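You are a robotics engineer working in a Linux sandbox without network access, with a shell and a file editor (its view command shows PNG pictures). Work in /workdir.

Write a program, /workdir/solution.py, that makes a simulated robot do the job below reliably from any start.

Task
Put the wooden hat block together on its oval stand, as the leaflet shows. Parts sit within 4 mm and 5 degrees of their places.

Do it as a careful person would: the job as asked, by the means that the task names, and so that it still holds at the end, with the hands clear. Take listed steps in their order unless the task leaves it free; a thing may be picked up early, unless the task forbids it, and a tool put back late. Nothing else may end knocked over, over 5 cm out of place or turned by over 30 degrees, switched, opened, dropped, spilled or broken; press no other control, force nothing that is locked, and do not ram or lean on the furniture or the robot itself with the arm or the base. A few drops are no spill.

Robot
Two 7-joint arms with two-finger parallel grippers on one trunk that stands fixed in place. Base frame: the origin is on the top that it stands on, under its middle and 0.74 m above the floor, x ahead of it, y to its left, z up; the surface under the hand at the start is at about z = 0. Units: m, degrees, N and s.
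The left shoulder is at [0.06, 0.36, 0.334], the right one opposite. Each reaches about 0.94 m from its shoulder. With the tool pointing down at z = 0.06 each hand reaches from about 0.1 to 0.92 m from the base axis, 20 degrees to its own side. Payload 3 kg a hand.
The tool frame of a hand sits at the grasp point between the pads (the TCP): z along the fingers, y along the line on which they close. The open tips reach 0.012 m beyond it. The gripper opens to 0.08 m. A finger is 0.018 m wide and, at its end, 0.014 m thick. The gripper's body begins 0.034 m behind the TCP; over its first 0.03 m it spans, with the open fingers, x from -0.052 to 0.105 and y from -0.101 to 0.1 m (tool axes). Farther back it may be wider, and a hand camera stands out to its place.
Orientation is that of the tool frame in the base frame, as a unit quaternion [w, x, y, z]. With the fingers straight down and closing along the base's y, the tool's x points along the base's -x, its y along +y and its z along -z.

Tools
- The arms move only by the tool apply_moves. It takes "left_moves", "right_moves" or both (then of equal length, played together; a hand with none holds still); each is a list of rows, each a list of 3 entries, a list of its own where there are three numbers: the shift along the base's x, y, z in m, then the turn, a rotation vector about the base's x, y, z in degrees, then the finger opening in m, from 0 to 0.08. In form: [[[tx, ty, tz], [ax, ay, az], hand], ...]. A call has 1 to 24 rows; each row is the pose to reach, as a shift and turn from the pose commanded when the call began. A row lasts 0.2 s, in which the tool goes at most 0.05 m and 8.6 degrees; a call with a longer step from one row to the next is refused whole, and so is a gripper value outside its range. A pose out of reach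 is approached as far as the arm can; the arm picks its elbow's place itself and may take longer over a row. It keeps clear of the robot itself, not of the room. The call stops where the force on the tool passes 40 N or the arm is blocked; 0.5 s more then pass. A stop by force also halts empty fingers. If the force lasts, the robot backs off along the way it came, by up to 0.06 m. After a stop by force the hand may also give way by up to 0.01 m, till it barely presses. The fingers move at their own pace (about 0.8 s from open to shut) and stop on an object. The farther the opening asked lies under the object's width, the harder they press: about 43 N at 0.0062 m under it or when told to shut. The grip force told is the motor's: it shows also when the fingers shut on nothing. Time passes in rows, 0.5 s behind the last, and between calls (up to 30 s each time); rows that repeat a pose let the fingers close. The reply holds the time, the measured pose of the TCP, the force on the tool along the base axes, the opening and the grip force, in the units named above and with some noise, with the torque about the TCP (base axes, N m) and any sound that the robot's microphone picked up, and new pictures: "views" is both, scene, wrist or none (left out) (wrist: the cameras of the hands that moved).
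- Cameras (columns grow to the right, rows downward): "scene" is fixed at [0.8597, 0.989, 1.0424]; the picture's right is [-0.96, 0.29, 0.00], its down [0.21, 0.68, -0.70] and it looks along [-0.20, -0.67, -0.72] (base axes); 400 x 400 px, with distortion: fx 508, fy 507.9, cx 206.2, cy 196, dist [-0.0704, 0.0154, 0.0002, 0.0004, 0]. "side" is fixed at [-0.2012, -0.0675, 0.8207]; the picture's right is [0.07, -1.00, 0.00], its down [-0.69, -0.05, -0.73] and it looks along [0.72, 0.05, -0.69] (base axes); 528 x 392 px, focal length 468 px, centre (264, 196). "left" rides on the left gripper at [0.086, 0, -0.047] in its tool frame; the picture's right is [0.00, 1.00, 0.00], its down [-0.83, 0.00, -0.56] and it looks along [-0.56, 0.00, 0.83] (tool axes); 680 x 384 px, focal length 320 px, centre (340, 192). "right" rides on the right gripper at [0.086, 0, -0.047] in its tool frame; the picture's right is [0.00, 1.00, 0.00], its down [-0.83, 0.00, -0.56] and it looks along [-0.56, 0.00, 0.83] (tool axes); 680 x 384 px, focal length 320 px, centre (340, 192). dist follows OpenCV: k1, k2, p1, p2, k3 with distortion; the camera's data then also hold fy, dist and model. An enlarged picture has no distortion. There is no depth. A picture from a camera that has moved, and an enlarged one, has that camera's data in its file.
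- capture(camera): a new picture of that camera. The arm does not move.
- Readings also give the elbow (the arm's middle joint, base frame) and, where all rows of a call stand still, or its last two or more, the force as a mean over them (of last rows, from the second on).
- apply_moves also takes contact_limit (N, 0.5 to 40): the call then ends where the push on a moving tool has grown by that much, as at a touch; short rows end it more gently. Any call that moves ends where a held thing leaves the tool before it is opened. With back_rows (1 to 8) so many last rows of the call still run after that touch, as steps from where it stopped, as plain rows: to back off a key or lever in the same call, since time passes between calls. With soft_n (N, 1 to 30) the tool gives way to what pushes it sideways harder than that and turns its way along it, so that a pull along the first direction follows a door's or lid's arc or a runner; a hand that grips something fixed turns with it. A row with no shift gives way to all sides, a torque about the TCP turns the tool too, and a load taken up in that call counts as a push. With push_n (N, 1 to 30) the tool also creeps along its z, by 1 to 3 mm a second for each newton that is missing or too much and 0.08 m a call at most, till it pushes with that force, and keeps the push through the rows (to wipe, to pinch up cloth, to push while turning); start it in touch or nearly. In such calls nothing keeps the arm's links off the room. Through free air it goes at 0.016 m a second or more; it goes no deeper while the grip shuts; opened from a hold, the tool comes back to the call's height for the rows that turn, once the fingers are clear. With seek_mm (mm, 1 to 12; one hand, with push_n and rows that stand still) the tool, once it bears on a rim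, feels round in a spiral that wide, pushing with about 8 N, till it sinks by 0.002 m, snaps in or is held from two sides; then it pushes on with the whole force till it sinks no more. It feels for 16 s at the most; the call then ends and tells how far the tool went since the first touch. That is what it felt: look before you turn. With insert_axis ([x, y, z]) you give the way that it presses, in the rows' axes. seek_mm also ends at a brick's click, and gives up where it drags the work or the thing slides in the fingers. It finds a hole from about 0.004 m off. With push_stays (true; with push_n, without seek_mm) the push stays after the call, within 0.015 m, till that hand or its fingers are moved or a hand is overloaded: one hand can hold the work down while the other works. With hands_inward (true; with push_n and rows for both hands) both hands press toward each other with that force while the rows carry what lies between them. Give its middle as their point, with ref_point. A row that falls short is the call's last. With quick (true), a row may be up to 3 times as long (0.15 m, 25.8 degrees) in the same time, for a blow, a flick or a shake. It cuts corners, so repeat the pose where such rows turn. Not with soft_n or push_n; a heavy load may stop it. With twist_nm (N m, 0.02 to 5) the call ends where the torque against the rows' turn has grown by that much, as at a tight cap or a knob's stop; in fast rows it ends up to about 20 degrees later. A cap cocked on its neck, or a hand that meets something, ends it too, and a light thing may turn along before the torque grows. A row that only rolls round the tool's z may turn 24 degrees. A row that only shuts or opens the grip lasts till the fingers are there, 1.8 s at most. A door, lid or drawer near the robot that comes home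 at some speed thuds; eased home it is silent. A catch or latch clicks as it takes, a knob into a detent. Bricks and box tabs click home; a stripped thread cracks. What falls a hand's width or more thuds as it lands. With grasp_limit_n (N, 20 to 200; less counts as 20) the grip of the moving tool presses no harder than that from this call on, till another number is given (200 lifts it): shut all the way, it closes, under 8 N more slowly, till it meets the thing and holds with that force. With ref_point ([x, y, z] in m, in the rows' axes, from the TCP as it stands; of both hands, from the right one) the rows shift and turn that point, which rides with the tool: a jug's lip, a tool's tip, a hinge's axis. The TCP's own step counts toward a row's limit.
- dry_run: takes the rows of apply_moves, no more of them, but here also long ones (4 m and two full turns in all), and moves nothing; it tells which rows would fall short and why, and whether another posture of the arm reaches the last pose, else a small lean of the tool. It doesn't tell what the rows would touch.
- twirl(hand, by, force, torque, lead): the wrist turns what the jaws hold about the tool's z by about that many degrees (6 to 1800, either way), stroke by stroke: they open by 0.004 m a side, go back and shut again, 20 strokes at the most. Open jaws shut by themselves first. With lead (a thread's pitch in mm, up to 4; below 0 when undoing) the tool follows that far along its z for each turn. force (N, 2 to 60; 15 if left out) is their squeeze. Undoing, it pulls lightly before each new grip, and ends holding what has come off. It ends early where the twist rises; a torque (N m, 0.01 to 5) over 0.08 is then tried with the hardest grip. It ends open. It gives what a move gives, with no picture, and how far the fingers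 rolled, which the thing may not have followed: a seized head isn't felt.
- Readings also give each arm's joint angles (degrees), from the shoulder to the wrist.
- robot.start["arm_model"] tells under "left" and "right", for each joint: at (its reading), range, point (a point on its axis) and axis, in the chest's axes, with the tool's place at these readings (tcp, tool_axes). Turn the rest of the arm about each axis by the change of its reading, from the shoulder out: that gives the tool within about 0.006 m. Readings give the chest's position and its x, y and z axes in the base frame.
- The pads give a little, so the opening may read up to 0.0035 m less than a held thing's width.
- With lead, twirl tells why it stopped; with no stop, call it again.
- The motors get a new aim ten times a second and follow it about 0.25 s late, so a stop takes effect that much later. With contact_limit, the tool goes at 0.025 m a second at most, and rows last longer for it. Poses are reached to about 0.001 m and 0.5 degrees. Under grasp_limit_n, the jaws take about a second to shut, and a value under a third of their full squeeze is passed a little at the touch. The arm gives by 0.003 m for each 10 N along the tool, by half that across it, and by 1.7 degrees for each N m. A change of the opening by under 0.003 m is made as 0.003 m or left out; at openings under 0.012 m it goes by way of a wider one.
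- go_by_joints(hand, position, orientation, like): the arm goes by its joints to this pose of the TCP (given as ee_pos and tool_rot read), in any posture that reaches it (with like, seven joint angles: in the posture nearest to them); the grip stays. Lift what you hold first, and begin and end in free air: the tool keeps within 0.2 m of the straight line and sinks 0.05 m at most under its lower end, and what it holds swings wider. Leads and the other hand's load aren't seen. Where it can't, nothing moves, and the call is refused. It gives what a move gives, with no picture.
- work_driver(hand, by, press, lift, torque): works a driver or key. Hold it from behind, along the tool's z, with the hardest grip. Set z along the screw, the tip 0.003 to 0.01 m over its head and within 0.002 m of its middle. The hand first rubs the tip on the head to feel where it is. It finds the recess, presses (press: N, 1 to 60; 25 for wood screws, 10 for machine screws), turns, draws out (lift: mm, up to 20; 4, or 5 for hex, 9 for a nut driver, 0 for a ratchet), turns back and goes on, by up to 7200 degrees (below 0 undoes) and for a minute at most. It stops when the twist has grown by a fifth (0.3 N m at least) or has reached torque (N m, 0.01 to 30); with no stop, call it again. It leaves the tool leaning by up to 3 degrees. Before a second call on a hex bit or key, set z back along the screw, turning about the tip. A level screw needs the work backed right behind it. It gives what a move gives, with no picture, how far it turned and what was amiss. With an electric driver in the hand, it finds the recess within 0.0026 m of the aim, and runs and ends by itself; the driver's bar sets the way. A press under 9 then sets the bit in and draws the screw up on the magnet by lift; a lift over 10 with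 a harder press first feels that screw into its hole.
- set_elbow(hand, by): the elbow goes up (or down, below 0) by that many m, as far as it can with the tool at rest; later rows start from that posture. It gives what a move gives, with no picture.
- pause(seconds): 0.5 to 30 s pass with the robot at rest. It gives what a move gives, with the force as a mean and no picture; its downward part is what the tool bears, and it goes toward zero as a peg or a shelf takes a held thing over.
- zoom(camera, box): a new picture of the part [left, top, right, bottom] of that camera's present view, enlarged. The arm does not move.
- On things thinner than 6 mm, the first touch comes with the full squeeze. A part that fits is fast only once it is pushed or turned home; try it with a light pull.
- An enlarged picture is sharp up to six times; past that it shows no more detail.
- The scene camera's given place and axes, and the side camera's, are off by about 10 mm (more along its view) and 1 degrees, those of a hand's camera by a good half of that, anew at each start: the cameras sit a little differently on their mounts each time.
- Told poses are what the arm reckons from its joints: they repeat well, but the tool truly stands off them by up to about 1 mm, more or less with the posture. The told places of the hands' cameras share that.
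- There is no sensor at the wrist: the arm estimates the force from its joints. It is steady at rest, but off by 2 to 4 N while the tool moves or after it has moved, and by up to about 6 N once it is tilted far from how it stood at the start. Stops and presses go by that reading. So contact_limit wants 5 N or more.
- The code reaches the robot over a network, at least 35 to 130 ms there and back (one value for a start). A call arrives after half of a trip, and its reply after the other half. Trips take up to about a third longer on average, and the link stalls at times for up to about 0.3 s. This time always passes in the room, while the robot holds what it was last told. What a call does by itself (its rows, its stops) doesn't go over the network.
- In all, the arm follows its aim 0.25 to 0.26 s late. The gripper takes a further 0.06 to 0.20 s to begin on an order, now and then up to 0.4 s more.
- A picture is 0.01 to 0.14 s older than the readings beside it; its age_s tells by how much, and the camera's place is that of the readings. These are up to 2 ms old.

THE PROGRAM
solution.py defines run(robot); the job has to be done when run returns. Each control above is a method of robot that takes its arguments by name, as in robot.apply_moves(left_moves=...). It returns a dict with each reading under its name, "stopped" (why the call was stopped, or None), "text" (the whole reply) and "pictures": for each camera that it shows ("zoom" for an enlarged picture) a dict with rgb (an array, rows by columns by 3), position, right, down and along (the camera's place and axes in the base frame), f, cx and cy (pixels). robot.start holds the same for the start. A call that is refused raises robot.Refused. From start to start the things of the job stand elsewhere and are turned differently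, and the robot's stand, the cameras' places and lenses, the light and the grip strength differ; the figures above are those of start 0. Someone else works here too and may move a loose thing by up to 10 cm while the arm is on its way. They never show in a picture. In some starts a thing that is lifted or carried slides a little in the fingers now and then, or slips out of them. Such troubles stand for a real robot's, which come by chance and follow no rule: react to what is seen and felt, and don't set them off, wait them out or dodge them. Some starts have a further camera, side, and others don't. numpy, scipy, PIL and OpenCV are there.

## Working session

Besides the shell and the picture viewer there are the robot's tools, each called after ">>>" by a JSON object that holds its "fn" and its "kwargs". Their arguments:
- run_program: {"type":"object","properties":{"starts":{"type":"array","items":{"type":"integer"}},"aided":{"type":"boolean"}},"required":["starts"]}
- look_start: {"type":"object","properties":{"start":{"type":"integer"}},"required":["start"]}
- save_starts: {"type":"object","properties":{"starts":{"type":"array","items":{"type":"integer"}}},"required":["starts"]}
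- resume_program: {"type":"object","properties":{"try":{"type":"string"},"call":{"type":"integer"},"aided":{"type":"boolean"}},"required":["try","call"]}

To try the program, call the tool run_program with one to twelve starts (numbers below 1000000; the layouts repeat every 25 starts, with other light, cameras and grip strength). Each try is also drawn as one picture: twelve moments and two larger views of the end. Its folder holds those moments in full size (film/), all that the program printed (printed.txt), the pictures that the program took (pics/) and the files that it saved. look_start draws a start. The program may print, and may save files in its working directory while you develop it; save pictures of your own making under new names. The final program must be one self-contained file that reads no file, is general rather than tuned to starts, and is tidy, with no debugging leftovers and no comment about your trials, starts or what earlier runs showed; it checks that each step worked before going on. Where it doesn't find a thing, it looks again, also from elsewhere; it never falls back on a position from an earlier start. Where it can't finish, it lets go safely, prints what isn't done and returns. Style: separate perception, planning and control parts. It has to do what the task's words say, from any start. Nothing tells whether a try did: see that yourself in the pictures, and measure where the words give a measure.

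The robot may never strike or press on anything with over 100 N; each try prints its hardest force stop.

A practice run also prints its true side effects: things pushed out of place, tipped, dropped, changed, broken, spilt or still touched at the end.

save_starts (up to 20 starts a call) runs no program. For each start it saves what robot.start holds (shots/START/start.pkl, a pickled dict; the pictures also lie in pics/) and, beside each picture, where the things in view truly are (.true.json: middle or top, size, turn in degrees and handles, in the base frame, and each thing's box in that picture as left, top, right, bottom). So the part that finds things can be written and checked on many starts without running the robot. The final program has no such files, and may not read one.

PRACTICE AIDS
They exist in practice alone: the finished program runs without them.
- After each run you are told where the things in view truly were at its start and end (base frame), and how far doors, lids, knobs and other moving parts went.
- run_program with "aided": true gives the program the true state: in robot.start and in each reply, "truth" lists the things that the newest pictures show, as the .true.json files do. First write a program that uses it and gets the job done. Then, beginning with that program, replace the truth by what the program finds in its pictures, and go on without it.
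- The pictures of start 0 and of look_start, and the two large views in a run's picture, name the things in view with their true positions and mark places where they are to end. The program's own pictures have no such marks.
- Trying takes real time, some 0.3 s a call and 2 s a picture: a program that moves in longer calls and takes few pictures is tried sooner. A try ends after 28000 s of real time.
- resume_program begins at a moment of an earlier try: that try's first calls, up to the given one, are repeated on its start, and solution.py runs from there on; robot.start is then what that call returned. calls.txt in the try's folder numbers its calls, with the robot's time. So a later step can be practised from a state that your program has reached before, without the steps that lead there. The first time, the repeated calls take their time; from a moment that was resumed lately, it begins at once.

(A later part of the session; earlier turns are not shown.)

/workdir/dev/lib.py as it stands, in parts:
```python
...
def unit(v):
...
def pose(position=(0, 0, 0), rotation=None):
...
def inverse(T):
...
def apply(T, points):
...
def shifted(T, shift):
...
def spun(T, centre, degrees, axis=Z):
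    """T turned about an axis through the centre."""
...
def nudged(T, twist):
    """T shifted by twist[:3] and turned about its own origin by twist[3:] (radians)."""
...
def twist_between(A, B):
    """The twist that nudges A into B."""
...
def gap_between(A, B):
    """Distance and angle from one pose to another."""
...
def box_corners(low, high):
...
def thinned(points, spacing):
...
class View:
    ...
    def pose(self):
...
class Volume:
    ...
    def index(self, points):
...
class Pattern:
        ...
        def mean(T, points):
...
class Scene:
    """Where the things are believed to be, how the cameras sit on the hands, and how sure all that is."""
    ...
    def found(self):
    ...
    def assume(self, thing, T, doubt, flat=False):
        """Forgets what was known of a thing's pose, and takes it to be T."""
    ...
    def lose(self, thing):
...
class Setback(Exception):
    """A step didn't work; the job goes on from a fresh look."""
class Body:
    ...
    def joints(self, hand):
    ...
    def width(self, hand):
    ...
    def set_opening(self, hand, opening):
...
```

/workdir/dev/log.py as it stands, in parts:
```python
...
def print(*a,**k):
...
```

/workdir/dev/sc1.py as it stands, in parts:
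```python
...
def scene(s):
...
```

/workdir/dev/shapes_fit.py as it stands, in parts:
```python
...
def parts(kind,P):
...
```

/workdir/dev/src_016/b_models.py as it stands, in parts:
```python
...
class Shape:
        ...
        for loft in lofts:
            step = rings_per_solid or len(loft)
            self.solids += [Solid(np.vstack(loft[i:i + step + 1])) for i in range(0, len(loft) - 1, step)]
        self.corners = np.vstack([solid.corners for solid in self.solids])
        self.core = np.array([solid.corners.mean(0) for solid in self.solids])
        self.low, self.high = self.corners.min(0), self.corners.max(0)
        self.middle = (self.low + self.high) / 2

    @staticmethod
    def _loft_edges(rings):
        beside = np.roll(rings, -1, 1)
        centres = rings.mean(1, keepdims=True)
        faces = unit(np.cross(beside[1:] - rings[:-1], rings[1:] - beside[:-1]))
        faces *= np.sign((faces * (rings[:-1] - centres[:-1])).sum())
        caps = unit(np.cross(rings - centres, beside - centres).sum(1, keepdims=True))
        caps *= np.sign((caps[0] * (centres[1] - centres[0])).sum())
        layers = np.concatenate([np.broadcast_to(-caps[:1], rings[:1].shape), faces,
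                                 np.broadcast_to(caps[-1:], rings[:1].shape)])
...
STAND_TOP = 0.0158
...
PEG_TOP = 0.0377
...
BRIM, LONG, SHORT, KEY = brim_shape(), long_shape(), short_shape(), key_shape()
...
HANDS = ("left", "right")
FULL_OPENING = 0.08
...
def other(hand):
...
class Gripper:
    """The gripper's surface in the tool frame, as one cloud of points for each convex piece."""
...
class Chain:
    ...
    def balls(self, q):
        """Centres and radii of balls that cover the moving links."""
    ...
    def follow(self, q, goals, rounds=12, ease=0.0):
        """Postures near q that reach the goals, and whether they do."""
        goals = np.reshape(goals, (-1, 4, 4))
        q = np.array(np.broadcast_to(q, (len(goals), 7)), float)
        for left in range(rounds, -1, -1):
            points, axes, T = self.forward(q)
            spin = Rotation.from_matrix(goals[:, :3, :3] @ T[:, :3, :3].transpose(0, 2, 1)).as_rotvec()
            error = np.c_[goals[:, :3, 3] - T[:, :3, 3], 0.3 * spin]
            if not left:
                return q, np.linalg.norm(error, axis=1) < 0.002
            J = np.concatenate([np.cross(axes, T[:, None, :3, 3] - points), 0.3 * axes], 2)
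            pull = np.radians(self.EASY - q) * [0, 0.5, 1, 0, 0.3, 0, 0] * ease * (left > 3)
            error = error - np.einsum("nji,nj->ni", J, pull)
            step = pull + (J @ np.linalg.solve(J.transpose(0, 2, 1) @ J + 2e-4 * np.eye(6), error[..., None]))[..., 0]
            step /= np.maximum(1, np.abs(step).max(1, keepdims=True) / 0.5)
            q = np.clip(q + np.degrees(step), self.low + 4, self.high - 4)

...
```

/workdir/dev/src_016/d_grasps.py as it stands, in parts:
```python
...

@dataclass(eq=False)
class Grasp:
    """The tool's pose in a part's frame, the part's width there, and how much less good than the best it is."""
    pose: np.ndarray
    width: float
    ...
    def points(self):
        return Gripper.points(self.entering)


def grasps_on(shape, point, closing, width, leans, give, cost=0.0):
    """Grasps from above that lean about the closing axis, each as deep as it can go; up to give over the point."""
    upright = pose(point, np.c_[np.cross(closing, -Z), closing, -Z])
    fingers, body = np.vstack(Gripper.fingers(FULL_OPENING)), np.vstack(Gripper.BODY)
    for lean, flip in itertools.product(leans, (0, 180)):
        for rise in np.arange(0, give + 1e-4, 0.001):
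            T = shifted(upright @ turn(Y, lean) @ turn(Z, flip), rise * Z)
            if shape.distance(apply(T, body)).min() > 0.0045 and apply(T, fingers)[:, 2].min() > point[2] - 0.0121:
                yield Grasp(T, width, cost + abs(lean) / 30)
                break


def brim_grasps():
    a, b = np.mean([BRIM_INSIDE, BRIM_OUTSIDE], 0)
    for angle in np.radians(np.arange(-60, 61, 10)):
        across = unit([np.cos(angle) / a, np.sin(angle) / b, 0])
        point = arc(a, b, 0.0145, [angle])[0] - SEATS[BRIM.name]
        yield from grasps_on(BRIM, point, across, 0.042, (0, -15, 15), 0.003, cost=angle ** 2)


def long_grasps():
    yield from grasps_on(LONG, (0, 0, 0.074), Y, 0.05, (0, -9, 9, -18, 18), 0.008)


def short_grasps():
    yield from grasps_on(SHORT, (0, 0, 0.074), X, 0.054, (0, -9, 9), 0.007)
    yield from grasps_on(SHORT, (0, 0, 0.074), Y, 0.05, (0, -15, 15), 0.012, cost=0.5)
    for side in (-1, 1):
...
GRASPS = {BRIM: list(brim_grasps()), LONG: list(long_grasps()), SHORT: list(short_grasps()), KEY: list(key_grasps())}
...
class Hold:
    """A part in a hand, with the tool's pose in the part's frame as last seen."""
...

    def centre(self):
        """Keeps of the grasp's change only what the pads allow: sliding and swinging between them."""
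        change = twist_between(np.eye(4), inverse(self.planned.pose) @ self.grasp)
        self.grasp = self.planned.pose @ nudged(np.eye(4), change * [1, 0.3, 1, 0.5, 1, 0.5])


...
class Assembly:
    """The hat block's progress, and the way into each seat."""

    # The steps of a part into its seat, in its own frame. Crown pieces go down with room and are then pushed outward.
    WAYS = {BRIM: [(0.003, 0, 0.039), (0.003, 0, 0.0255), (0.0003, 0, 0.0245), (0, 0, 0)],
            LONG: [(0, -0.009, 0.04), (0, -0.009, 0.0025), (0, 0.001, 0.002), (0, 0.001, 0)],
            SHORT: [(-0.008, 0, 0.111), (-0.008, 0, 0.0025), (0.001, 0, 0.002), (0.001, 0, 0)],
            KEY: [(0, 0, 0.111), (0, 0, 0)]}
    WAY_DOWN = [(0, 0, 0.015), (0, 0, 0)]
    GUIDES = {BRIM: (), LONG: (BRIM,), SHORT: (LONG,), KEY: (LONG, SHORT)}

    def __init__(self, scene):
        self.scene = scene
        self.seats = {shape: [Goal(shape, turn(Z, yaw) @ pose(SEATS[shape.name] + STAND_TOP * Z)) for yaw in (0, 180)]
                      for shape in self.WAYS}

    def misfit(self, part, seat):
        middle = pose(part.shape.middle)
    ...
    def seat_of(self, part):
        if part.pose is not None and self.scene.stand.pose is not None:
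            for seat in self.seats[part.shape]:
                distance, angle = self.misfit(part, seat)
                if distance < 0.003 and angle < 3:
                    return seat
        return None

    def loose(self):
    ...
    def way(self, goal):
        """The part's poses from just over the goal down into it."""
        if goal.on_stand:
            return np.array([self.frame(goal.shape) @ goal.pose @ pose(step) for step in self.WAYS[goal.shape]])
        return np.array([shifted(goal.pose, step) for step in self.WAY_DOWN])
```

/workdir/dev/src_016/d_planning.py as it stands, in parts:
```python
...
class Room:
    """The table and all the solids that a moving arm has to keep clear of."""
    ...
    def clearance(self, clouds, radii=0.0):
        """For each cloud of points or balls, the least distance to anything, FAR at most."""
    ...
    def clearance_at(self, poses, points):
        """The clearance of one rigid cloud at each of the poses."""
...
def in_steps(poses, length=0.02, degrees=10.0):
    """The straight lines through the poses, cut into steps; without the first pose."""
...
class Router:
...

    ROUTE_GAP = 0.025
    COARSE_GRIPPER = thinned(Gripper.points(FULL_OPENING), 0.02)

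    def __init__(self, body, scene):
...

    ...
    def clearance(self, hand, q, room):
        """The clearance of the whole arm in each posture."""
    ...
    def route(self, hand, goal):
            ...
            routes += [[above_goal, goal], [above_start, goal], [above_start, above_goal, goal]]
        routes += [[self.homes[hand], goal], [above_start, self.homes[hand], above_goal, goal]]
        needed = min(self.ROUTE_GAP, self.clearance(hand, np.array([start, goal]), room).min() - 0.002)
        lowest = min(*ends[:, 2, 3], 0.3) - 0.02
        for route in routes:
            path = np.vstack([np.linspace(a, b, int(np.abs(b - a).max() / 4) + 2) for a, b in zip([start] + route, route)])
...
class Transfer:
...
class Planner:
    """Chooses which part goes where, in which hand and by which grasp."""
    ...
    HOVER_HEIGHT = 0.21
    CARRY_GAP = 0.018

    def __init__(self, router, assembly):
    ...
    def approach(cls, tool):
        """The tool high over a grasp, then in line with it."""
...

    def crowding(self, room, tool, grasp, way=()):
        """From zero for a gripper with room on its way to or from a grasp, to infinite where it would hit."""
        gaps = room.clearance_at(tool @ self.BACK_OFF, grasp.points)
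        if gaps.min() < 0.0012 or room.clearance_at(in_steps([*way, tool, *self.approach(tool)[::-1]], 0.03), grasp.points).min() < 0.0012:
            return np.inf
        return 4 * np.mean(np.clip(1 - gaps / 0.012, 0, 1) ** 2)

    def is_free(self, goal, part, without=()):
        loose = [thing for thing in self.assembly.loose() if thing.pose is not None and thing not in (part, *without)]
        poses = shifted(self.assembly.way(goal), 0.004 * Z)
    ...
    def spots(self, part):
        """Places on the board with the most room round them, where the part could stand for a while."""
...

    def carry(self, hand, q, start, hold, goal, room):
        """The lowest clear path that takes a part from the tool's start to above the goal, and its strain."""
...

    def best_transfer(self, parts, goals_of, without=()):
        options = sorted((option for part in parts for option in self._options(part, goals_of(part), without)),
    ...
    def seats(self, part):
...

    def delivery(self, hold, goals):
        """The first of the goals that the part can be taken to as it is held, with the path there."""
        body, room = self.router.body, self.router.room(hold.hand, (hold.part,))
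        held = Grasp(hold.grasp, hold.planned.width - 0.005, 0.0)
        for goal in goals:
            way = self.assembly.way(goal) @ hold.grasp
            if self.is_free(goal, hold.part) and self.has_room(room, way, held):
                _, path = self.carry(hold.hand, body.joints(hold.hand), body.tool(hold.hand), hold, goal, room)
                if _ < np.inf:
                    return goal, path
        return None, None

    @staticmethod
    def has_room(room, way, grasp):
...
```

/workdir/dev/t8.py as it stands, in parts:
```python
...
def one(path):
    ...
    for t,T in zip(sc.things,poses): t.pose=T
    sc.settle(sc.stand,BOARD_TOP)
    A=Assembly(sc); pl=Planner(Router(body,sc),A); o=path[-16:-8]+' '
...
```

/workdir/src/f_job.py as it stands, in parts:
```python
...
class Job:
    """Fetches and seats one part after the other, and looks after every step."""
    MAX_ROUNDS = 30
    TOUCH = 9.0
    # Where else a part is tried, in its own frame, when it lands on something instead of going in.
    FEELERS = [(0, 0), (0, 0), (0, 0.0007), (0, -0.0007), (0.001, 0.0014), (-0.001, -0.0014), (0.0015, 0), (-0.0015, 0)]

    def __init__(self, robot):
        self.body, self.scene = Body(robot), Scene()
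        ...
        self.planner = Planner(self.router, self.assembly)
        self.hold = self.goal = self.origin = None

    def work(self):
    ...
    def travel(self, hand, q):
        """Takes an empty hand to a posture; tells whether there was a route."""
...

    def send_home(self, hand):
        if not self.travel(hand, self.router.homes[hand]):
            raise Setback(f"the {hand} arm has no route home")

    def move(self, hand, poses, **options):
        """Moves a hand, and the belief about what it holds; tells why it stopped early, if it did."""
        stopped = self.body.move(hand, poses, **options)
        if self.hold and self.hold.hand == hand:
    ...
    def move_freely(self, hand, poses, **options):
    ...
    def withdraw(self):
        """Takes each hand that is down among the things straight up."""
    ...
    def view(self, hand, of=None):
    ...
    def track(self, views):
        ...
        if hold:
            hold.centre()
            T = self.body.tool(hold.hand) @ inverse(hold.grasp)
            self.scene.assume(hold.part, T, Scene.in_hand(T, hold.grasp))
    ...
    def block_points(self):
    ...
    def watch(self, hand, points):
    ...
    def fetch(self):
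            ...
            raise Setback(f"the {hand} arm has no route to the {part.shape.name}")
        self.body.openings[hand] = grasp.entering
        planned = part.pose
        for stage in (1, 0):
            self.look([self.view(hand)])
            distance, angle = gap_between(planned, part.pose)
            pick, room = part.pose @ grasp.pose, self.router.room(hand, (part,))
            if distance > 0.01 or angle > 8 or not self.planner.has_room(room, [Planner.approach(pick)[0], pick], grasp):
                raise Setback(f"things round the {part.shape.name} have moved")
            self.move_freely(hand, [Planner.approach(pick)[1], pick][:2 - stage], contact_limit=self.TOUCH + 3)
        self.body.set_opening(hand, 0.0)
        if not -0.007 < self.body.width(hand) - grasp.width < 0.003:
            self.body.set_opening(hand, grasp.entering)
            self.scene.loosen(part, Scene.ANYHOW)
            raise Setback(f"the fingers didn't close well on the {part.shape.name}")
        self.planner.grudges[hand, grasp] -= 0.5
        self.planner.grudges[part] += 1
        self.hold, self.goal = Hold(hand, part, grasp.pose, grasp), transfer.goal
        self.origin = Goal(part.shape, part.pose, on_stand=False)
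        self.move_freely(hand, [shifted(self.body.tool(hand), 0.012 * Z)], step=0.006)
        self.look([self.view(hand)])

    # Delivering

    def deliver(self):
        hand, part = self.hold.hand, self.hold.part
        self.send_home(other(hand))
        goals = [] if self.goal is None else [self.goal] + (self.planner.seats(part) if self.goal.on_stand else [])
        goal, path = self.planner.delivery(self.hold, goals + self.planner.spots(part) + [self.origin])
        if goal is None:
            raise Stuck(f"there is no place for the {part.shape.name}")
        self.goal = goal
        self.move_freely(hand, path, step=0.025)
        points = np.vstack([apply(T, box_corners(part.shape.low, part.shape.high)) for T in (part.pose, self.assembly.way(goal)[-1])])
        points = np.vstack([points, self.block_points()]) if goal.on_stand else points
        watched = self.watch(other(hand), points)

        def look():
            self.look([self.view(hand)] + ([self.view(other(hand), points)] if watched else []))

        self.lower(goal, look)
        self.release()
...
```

```bash
cd /workdir; python - <<'E'
def edit(p,*pairs):
    s=open(p).read()
    for a,b in pairs:
        if isinstance(a,tuple):
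            i=s.index(a[0]); j=s.index(a[1],i) if a[1] else len(s); s=s[:i]+b+s[j:]
        else:
            assert a in s,a; s=s.replace(a,b)
    open(p,'w').write(s)
open('dev/ed.py','w').write('''def edit(p,*pairs):
    p='/workdir/src/'+p; s=open(p).read()
    for a,b in pairs:
        if isinstance(a,tuple):
            i=s.index(a[0]); j=s.index(a[1],i) if a[1] else len(s); s=s[:i]+b+s[j:]
        else:
            assert a in s,a; s=s.replace(a,b)
    open(p,'w').write(s)
''')
edit('src/b_models.py',("self.low + 4, self.high - 4","self.low + 2, self.high - 2"))
edit('src/d_grasps.py',
('''        return Gripper.points(self.entering)

''','''        return Gripper.points(self.entering)

    def entry(self, T):
        """The tool's poses from reaching a part that lies at T to shutting on it; none if it can't be taken so."""
        tool = T @ self.pose
        return [tool] if tool[2, 2] < -0.5 else []


class Scoop(Grasp):
    """A grasp on one end of a long piece that lies on its curved side.

    The open jaws straddle that end at a slant, and the lower finger rolls it up till they can shut on it.
    """

    entering = FULL_OPENING

    def entry(self, T):
        if T[2, 1] > -0.97:
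            return []
        held = T @ self.pose
        ahead = unit(held[:3, 2] * [1, 1, 0])
        along = unit(ahead - Z)
        across = np.cross(Z, ahead) * np.sign(np.cross(Z, ahead) @ held[:3, 0])
        height = max(apply(T, LONG.corners)[:, 2].min(), 0) + 0.051
        tool = pose([*held[:2, 3], height] - 0.02 * ahead, np.c_[across, np.cross(along, across), along])
        while LONG.distance(apply(inverse(T) @ tool, self.points)).min() > 0.0025:
            tool = shifted(tool, 0.001 * ahead)
        return [tool, shifted(tool, 0.03 * unit(ahead + Z))]

'''),
('''Y, 0.05, (0, -9, 9, -18, 18), 0.008)
''','''Y, 0.05, (0, -9, 9, -18, 18), 0.008)
    for side in (-1, 1):
        along = unit([-side, 0.19, 0])
        yield Scoop(pose((0.062 * side, -0.009, 0.058), np.c_[Z, np.cross(along, Z), along]), 0.037, 0.0)
'''),
(('''
    def centre(self):''','''

@dataclass(eq=False)
class Goal'''),''),
("(0.0003, 0, 0.0245), (0, 0, 0)]","(0.0003, 0, 0.0245), (0, 0, 0.002), (0, 0, 0)]"),
("KEY: [(0, 0, 0.111), (0, 0, 0)]}","KEY: [(0, 0, 0.111), (0, 0, 0.002), (0, 0, 0)]}"),
("    GUIDES =","    LEAST_DIP = 20\n    GUIDES ="),
("distance < 0.003 and angle < 3","distance < 0.0035 and angle < 4"),
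('''        return np.array([shifted(goal.pose, step) for step in self.WAY_DOWN])
''','''        return np.array([shifted(goal.pose, step) for step in self.WAY_DOWN])

    def tool_way(self, goal, grasp):
        """The tool's poses along that way.

        The tool can't lie level so low, so a part held by its end lands nose first and swings level between the pads.
        """
        way = self.way(goal) @ grasp
        end = way[-1]
        dip = self.LEAST_DIP + np.degrees(np.arcsin(end[2, 2]))
        if dip < 0:
            return way
        foot = apply(goal.pose, goal.shape.corners[goal.shape.corners[:, 2] < 0.001])
        nose, axis = foot[(foot @ end[:3, 2]).argmax()], np.cross(Z, end[:3, 2])
        landing = spun(end, nose, dip, axis)
        return np.array([shifted(landing, self.WAY_DOWN[0]), landing, spun(end, end[:3, 3], dip, axis)])
'''))

edit('src/d_planning.py',
('''        routes += [[self.homes[hand], goal], [above_start, self.homes[hand], above_goal, goal]]
''','''        routes += [[self.homes[hand], goal], [above_start, self.homes[hand], above_goal, goal]]
        detours, reached = chain.follow(start, [shifted(ends[0], shift) for shift in self.DETOURS], rounds=20)
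        routes += [[detour, *rest, goal] for rest in ([], [above_goal]) for detour in detours[reached]]
'''),
("    COARSE_GRIPPER","    DETOURS = [(x, y, z) for z in (0, 0.12) for x in (0, -0.12, 0.12) for y in (0, -0.15, 0.15) if x or y]\n    COARSE_GRIPPER"),
(('    def crowding(','    def is_free('),'''    def crowding(self, room, tool, grasp, way=()):
        """From zero for a gripper with room on its way to or from a grasp, to infinite where it would hit."""
        gaps = room.clearance_at(tool @ self.BACK_OFF, grasp.points)
        path = in_steps([*way, tool, *self.approach(tool)[::-1]], 0.03)
        if gaps.min() < self.LEAST_GAP or room.clearance_at(path, grasp.points).min() < self.LEAST_GAP:
            return np.inf
        return 4 * np.mean(np.clip(1 - gaps / 0.012, 0, 1) ** 2)

'''),
("    CARRY_GAP = 0.018\n","    LEAST_GAP = 0.0012\n    CARRY_GAP = 0.018\n    MOST_STRAIN = 0.85\n"),
(('    def carry(','    def best_transfer('),'''    def _carry_paths(self, hand, start, end, hold, room):
        """Clear paths, each as low as it can be: rising straight or away from the shoulder, turning either way round."""
        shape, to_part = hold.part.shape, inverse(hold.grasp)
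        load = np.vstack([apply(to_part, shape.skin), thinned(Gripper.points(hold.planned.width), 0.015)])
        lowest = [apply(T @ to_part, shape.corners)[:, 2].min() for T in (start, end)]
        lifted = shifted(start, np.clip(0.035 - lowest[0], 0, 0.02) * Z)
        first = max(lowest[0] + 0.02 * (lowest[0] < 0.06), lowest[1] + 0.012)
        away = unit((start[:3, 3] - self.chains[hand].shoulder) * [1, 1, 0])
        for long_way, outward in itertools.product((False, True), (0, 0.06)):
            for height in np.r_[first + np.arange(0, 0.12, 0.015), 0.24, 0.3]:
                up, over = shifted(start, (height - lowest[0]) * Z + outward * away), shifted(end, (height - lowest[1]) * Z)
                twist = twist_between(up, over)
                if long_way:
                    twist[3:] *= 1 - 2 * np.pi / max(np.linalg.norm(twist[3:]), 1e-3)
                if np.linalg.norm(twist[3:]) > 4.8 or outward and room.clearance_at(in_steps([lifted, up]), load).min() < 0.008:
                    continue
                path = [nudged(up, share * twist) for share in (0, 1 / 3, 2 / 3, 1)]
                if room.clearance_at([up] + in_steps(path, 0.025, 12), load).min() > self.CARRY_GAP:
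                    yield 0.3 * long_way + 2 * outward + 2 * (height - first), [lifted] * bool(outward) + path
                    break

    def carry(self, hand, q, start, hold, goal, room, most_strain=MOST_STRAIN):
        """The best path that takes a part from the tool's start to above the goal, and its cost."""
        way = self.assembly.tool_way(goal, hold.grasp)
        least, best = np.inf, None
        for cost, path in self._carry_paths(hand, start, way[0], hold, room):
            strain = self.strain_along(self.chains[hand], q, [start] + path + list(way), room)
            if strain < most_strain and cost + strain ** 2 < least:
                least, best = cost + strain ** 2, path
                if strain < 0.4:
                    break
        return least, best

    @staticmethod
    def strain_along(chain, q, poses, room):
        """The worst strain of an arm that follows the poses; infinite where it can't, or would hit something."""
        postures = []
        for T in in_steps(poses, 0.06, 20):
            (q,), (reached,) = chain.follow(q, T, rounds=4)
            if not reached:
                return np.inf
            postures.append(q)
        return chain.strain(np.array(postures)).max() if room.clearance(*chain.balls(postures)).min() > 0.008 else np.inf

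    def _reach_costs(self, hand, tools):
        q, reached = self.chains[hand].postures(tools)
        strain = self.chains[hand].strain(q)
        return np.where(reached & (strain < self.MOST_STRAIN), 2 * strain ** 2, np.inf)

    def _options(self, part, goals, without):
        """Transfers of the part whose two ends can be reached, each with the least that it will cost."""
        room = Room([thing for thing in self.scene.found() if thing not in (part, *without)])
        picks = {grasp: entry[0] for grasp in GRASPS[part.shape] if (entry := grasp.entry(part.pose))}
        costs = {grasp: grasp.cost + self.crowding(room, T, grasp) for grasp, T in picks.items()}
        grasps = [grasp for grasp, cost in costs.items() if cost < np.inf]
        goals = [goal for goal in goals if self.is_free(goal, part, without)]
        if not grasps or not goals:
            return
        for hand in HANDS:
            for grasp, pick_cost in zip(grasps, self._reach_costs(hand, [picks[grasp] for grasp in grasps])):
                if pick_cost == np.inf:
                    continue
                usable = [goal for goal in goals if not (goal.on_stand and isinstance(grasp, Scoop))]
                ends = [self.assembly.tool_way(goal, grasp.pose)[-1] for goal in usable]
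                for goal, end, place_cost in zip(usable, ends, self._reach_costs(hand, ends) if ends else ()):
                    distance, angle = gap_between(picks[grasp], end)
                    cost = costs[grasp] + pick_cost + place_cost + distance + angle / 400
                    cost += self.grudges[hand, grasp] + self.grudges[part]
                    if cost < np.inf:
                        yield cost, Transfer(hand, part, grasp, goal)

    def _checked_cost(self, transfer, room, limit):
        """What a transfer costs beyond its two ends' reach; infinite if it can't be done for less than the limit."""
        hand, part, grasp = transfer.hand, transfer.part, transfer.grasp
        way, entry = self.assembly.tool_way(transfer.goal, grasp.pose), grasp.entry(part.pose)
        cost = self.crowding(room, way[-1], grasp, way[:-1])
        if cost >= limit:
            return np.inf
        chain, (hover, ready) = self.chains[hand], self.approach(entry[0])
        transfer.posture = chain.postures(hover)[0][0]
        strain = self.strain_along(chain, transfer.posture, [hover, ready, *entry], room)
        if strain > self.MOST_STRAIN or cost + strain ** 2 >= limit:
            return np.inf
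        q, hold = chain.follow(transfer.posture, entry[-1])[0][0], Hold(hand, part, grasp.pose, grasp)
        return cost + strain ** 2 + self.carry(hand, q, entry[-1], hold, transfer.goal, room)[0]

'''),
(('    def delivery(','    @staticmethod\n    def has_room'),'''    def delivery(self, hold, goals):
        """The first of the goals that the part can be taken to as it is held, with the path there."""
        body, room = self.router.body, self.router.room(hold.hand, (hold.part,))
        held = Grasp(hold.grasp, hold.planned.width - 0.005, 0.0)
        for goal in goals:
            if self.is_free(goal, hold.part) and self.has_room(room, self.assembly.tool_way(goal, hold.grasp), held):
                path = self.carry(hold.hand, body.joints(hold.hand), body.tool(hold.hand), hold, goal, room, np.inf)[1]
                if path:
                    return goal, path
        return None, None

'''))

edit('src/f_job.py',
('''    TOUCH = 9.0
''','''    TOUCH = 9.0
    BUMP = 12.0
    # The brim's holes have to slide over the pegs' tips, and the key between the crown pieces.
    PRESS = {BRIM: 24.0, LONG: TOUCH, SHORT: TOUCH, KEY: 16.0}
'''),
(('    def send_home(','    def move('),'''    def send_home(self, hand):
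        """Takes an empty hand out of the way; where the other arm hems it in, that one goes first if it can."""
        homes = self.router.homes
        if not self.travel(hand, homes[hand]) and not self.hold and self.travel(other(hand), homes[other(hand)]):
            self.travel(hand, homes[hand])

'''),
("            hold.centre()\n",""),
(('        self.body.openings[hand] = grasp.entering',None),'''        self.body.openings[hand] = grasp.entering
        planned = part.pose
        self.move_freely(hand, [Planner.approach(self.checked_entry(transfer, planned)[0])[1]], contact_limit=self.BUMP)
        first, *rest = self.checked_entry(transfer, planned)
        self.move_freely(hand, [Planner.approach(first)[1], first], contact_limit=self.BUMP)
        self.move_freely(hand, rest, step=0.008)
        self.body.set_opening(hand, 0.0)
        if not -0.007 < self.body.width(hand) - grasp.width < 0.004:
            self.body.set_opening(hand, grasp.entering)
            self.scene.lose(part)
            raise Setback(f"the fingers didn't close well on the {part.shape.name}")
        self.planner.grudges[hand, grasp] -= 0.5
        self.planner.grudges[part] += 1
        self.hold, self.goal = Hold(hand, part, grasp.pose, grasp), transfer.goal
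        self.move_freely(hand, [shifted(self.body.tool(hand), 0.012 * Z)], step=0.006)
        self.look([self.view(hand)])

    def checked_entry(self, transfer, planned):
        """The way into the grasp after a fresh look, provided that things still lie as they did when it was planned."""
        hand, part, grasp = transfer.hand, transfer.part, transfer.grasp
        self.look([self.view(hand)])
        (distance, angle), entry = gap_between(planned, part.pose), grasp.entry(part.pose)
        if distance < 0.01 and angle < 8 and entry:
            way = [*Planner.approach(entry[0]), *entry]
            if self.planner.has_room(self.router.room(hand, (part,)), way, grasp):
                return entry
        raise Setback(f"things round the {part.shape.name} have moved")

    # Delivering

    def deliver(self):
        hand, part = self.hold.hand, self.hold.part
        self.send_home(other(hand))
        goals = [] if self.goal is None else [self.goal] + (self.planner.seats(part) if self.goal.on_stand else [])
        goal, path = self.planner.delivery(self.hold, goals + self.planner.spots(part))
        if goal is None:
            self.planner.grudges[hand, self.hold.planned] += 2
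            self.put_down()
            raise Setback(f"the {part.shape.name} can't be taken anywhere as it is held")
        self.goal = goal
        self.move_freely(hand, path, step=0.025)
        box = box_corners(part.shape.low, part.shape.high)
        points = np.vstack([apply(part.pose, box), apply(self.assembly.way(goal)[-1], box)])
        points = np.vstack([points, self.block_points()]) if goal.on_stand else points
        watched = self.watch(other(hand), points)

        def look():
            self.look([self.view(hand)] + ([self.view(other(hand), points)] if watched else []))

        self.lower(goal, look)
        self.release(part.pose if goal.on_stand else goal.pose)
        look()
        if goal.on_stand and not self.assembly.seat_of(part):
            raise Setback(f"the {part.shape.name} isn't in its seat")

    def bring(self, tool, touch):
        """Takes the holding hand to a pose, or till it touches something; tells how far above that it then is."""
        hand = self.hold.hand
        self.move(hand, [tool], contact_limit=touch)
        return self.body.tool(hand)[2, 3] - tool[2, 3]

    def align(self, goal, look):
        """Brings the held part over its goal, till a look shows that it is there."""
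        hold = self.hold
        for attempt in range(5):
            look()
            hover = self.assembly.tool_way(goal, hold.grasp)[0]
            distance, angle = gap_between(hold.part.pose, hover @ inverse(hold.grasp))
            if attempt and distance < 0.002 and angle < 1 or not goal.on_stand and distance < 0.005 and angle < 3:
                return
            level = shifted(hover, max(self.body.tool(hold.hand)[2, 3] - hover[2, 3], 0) * Z)
            self.move_freely(hold.hand, [level, hover], contact_limit=self.BUMP)
        self.goal = None
        raise Setback(f"the {hold.part.shape.name} won't stay over its place")

    def lower(self, goal, look):
        """Sets the held part down in its goal; where it lands on something, lifts it and tries again."""
        hand, shape = self.hold.hand, goal.shape
        slack, press = (0.003, self.PRESS[shape]) if goal.on_stand else (0.006, self.TOUCH)
        for feeler in self.FEELERS:
            self.align(goal, look)
            shift = self.assembly.way(goal)[-1][:3, :2] @ feeler
            hover, *steps, end = shifted(self.assembly.tool_way(goal, self.hold.grasp), shift)
            self.bring(hover, self.BUMP)
            if all(self.bring(T, press) < slack for T in steps) and self.bring(shifted(end, -slack * Z), self.TOUCH) < 2.2 * slack:
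                return
            if goal.on_stand and shape is BRIM and self.body.tool(hand)[2, 3] - end[2, 3] < self.ON_PEGS:
                return self.ease_down(end[2, 3])
            tool = self.body.tool(hand)
            self.move(hand, [shifted(tool, (hover[2, 3] - tool[2, 3]) * Z)], step=0.01)
        self.goal = None
        raise Setback(f"the {shape.name} won't go in")

    def ease_down(self, height):
        """Frees a brim half that binds on its pegs by gripping it anew; pulling it would lift the stand."""
        hand = self.hold.hand
        for _ in range(3):
            self.body.set_opening(hand, self.hold.planned.leaving)
            self.body.set_opening(hand, 0.0)
            tool = self.body.tool(hand)
            if self.bring(shifted(tool, (height - tool[2, 3]) * Z), self.PRESS[BRIM]) < 0.002:
                return

    def put_down(self):
        """Lowers the held part till it rests on whatever is under it, and lets go."""
        hand, part = self.hold.hand, self.hold.part
        fall = apply(part.pose, part.shape.corners)[:, 2].min() + 0.01
        self.bring(shifted(self.body.tool(hand), -fall * Z), self.TOUCH)
        self.release(part.pose)
        self.scene.lose(part)

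    def release(self, T):
        """Lets go of the part, which is then expected at T, and backs away."""
        hold, self.hold = self.hold, None
        self.scene.assume(hold.part, T, Scene.RELEASED)
        self.body.set_opening(hold.hand, hold.planned.leaving)
        self.move_freely(hold.hand, Planner.approach(self.body.tool(hold.hand))[::-1], step=0.015)

    def finish(self):
        """Leaves both hands empty and clear of the things."""
        try:
            if self.hold:
                self.put_down()
            for hand in HANDS:
                self.send_home(hand)
        except Setback as setback:
            print(f"Setback: {setback}")
            self.withdraw()


def run(robot):
    job = Job(robot)
    try:
        job.work()
        outcome = "The hat block is put together."
    except Stuck as reason:
        outcome = f"Not done: {reason}. Not in place: " + ", ".join(part.shape.name for part in job.assembly.loose())
    job.finish()
    print(outcome)
'''),
("self.hold = self.goal = self.origin = None","self.hold = self.goal = None"),
("    # Where else a part","    ON_PEGS = PEG_TOP - STAND_TOP - 0.005\n    # Where else a part"))
E
python dev/build.py rec.py log.py; cd dev; export OMP_NUM_THREADS=1 OPENBLAS_NUM_THREADS=1; sed -i 's/sc.settle(sc.stand,BOARD_TOP)/sc.stand.pose=pose([*sc.stand.pose[:2,3],BOARD_TOP])@turn(Z,heading(sc.stand.pose[:3,0]))/' t8.py; time python t8.py 011_start1 011_start8 012_start26 012_start12
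```

```text
1_start1 Rbr l0 y0 3s|Rbr l0 y0 1s|Llo l0 y0 0s|NONE 3s
1_start8 Lbr l0 y0 4s|Rbr l0 y0 2s|Llo l0 y0 0s|Llo PARK l90 y-9 4s|Llo l18 y0 1s|Lsh l0 y0 1s|Lsh l0 y0 0s|Lke l0 y0 1s|
_start26 Rbr l0 y0 3s|Rbr l0 y0 1s|Llo l0 y0 0s|NONE 3s
_start12 Lbr l0 y0 3s|Rbr l0 y48 1s|Llo l0 y0 0s|Llo l18 y0 0s|Lsh l0 y0 1s|Lsh l0 y0 0s|Lke l0 y0 1s|
real	0m20.739s
user	0m35.006s
sys	0m0.108s
```

```bash
cd /workdir/dev; export OMP_NUM_THREADS=1; cat > tmp_a.py <<'E'
from sc1 import *
for s in ('011_start1','012_start26'):
  job=scene(s); sc=job.scene; A=job.assembly; P=job.planner
  part=[p for p in sc.parts if p.shape is LONG and p.pose[2,2]<.5][0]; print(part.pose[:3,3],sc.leaflet.pose[:3,3],sc.board.pose[:3,3])
  for p,seat in zip(sc.parts[:2],A.seats[BRIM]): p.pose=sc.stand.pose@seat.pose
  [p for p in sc.parts if p.shape is LONG and p is not part][0].pose=sc.stand.pose@A.seats[LONG][0].pose
  for g in GRASPS[LONG][-2:]:
    e=g.entry(part.pose); print('entry',e[0][:3,3],e[0][:3,2],[round(Room([t]).clearance_at(e[0]@P.BACK_OFF,g.points).min()*1e3,1) for t in (sc.board,sc.leaflet)],P._reach_costs('left',e),P._reach_costs('right',e))
    ch=job.body.chains['left']; hover,ready=P.approach(e[0]); q,ok=ch.postures(hover); print(ok,q.round()); room=job.router.room('left',(part,),True)
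    print(P.strain_along(ch,q[0],[hover,ready,*e],room))
  opts=list(P._options(part,P.spots(part),())); print(len(opts))
E
python tmp_a.py
```

```text
[0.369 0.226 0.023] [0.18  0.068 0.001] [ 0.528 -0.014 -0.   ]
entry [0.311 0.181 0.051] [-0.011  0.707 -0.707] [np.float64(4.0), np.float64(-39.9)] [0. 0.] [0. 0.]
[ True] [[ 54.  -2.   0. 142. -24.  81.  68.]]
0.0
entry [0.31  0.27  0.051] [ 0.004 -0.707 -0.707] [np.float64(4.0), np.float64(4.0)] [0.868 1.17 ] [inf inf]
[False] [[-11. -36.  -5. 172.  46.  64. -45.]]
inf
28
[0.369 0.225 0.021] [ 0.179  0.066 -0.001] [ 0.528 -0.016 -0.003]
entry [0.311 0.185 0.051] [-0.012  0.707 -0.707] [np.float64(4.0), np.float64(-38.7)] [0. 0.] [0. 0.]
[ True] [[ 54.  -3.   0. 143. -24.  81.  68.]]
0.0
entry [0.311 0.272 0.051] [ 0.002 -0.707 -0.707] [np.float64(4.0), np.float64(4.0)] [0.867 1.173] [inf inf]
[False] [[-12. -36.  -5. 172.  46.  64. -45.]]
inf
28
```

```bash
cd /workdir && ls && ls src dev && wc -l src/* solution.py
```

```text
dev
pics
runs
shots
solution.py
src
start0
v
dev:
build.py
e1.py
e2.py
e3.py
e4.py
e5.py
e6.py
e7.py
ed.py
fit1.py
fit2.py
fit3.py
kin0.py
lc.sh
lg.sh
lib.py
log.py
mem.py
mont.py
pics.py
rec.py
sc1.py
shapes_fit.py
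show.py
sol_016.py
src_016
st1.py
sum.py
t1.py
t2.py
t3.py
t4.py
t5.py
t6.py
t7.py
t8.py
t_kin.py
tmp_a.py
tools.py
x_sc.py
xlib.py

src:
a_geometry.py
b_models.py
c_perception.py
c_search.py
d_grasps.py
d_planning.py
e_control.py
f_job.py
   132 src/a_geometry.py
   277 src/b_models.py
   182 src/c_perception.py
   329 src/c_search.py
   191 src/d_grasps.py
   330 src/d_planning.py
    74 src/e_control.py
   302 src/f_job.py
  1881 solution.py
  3698 total
```

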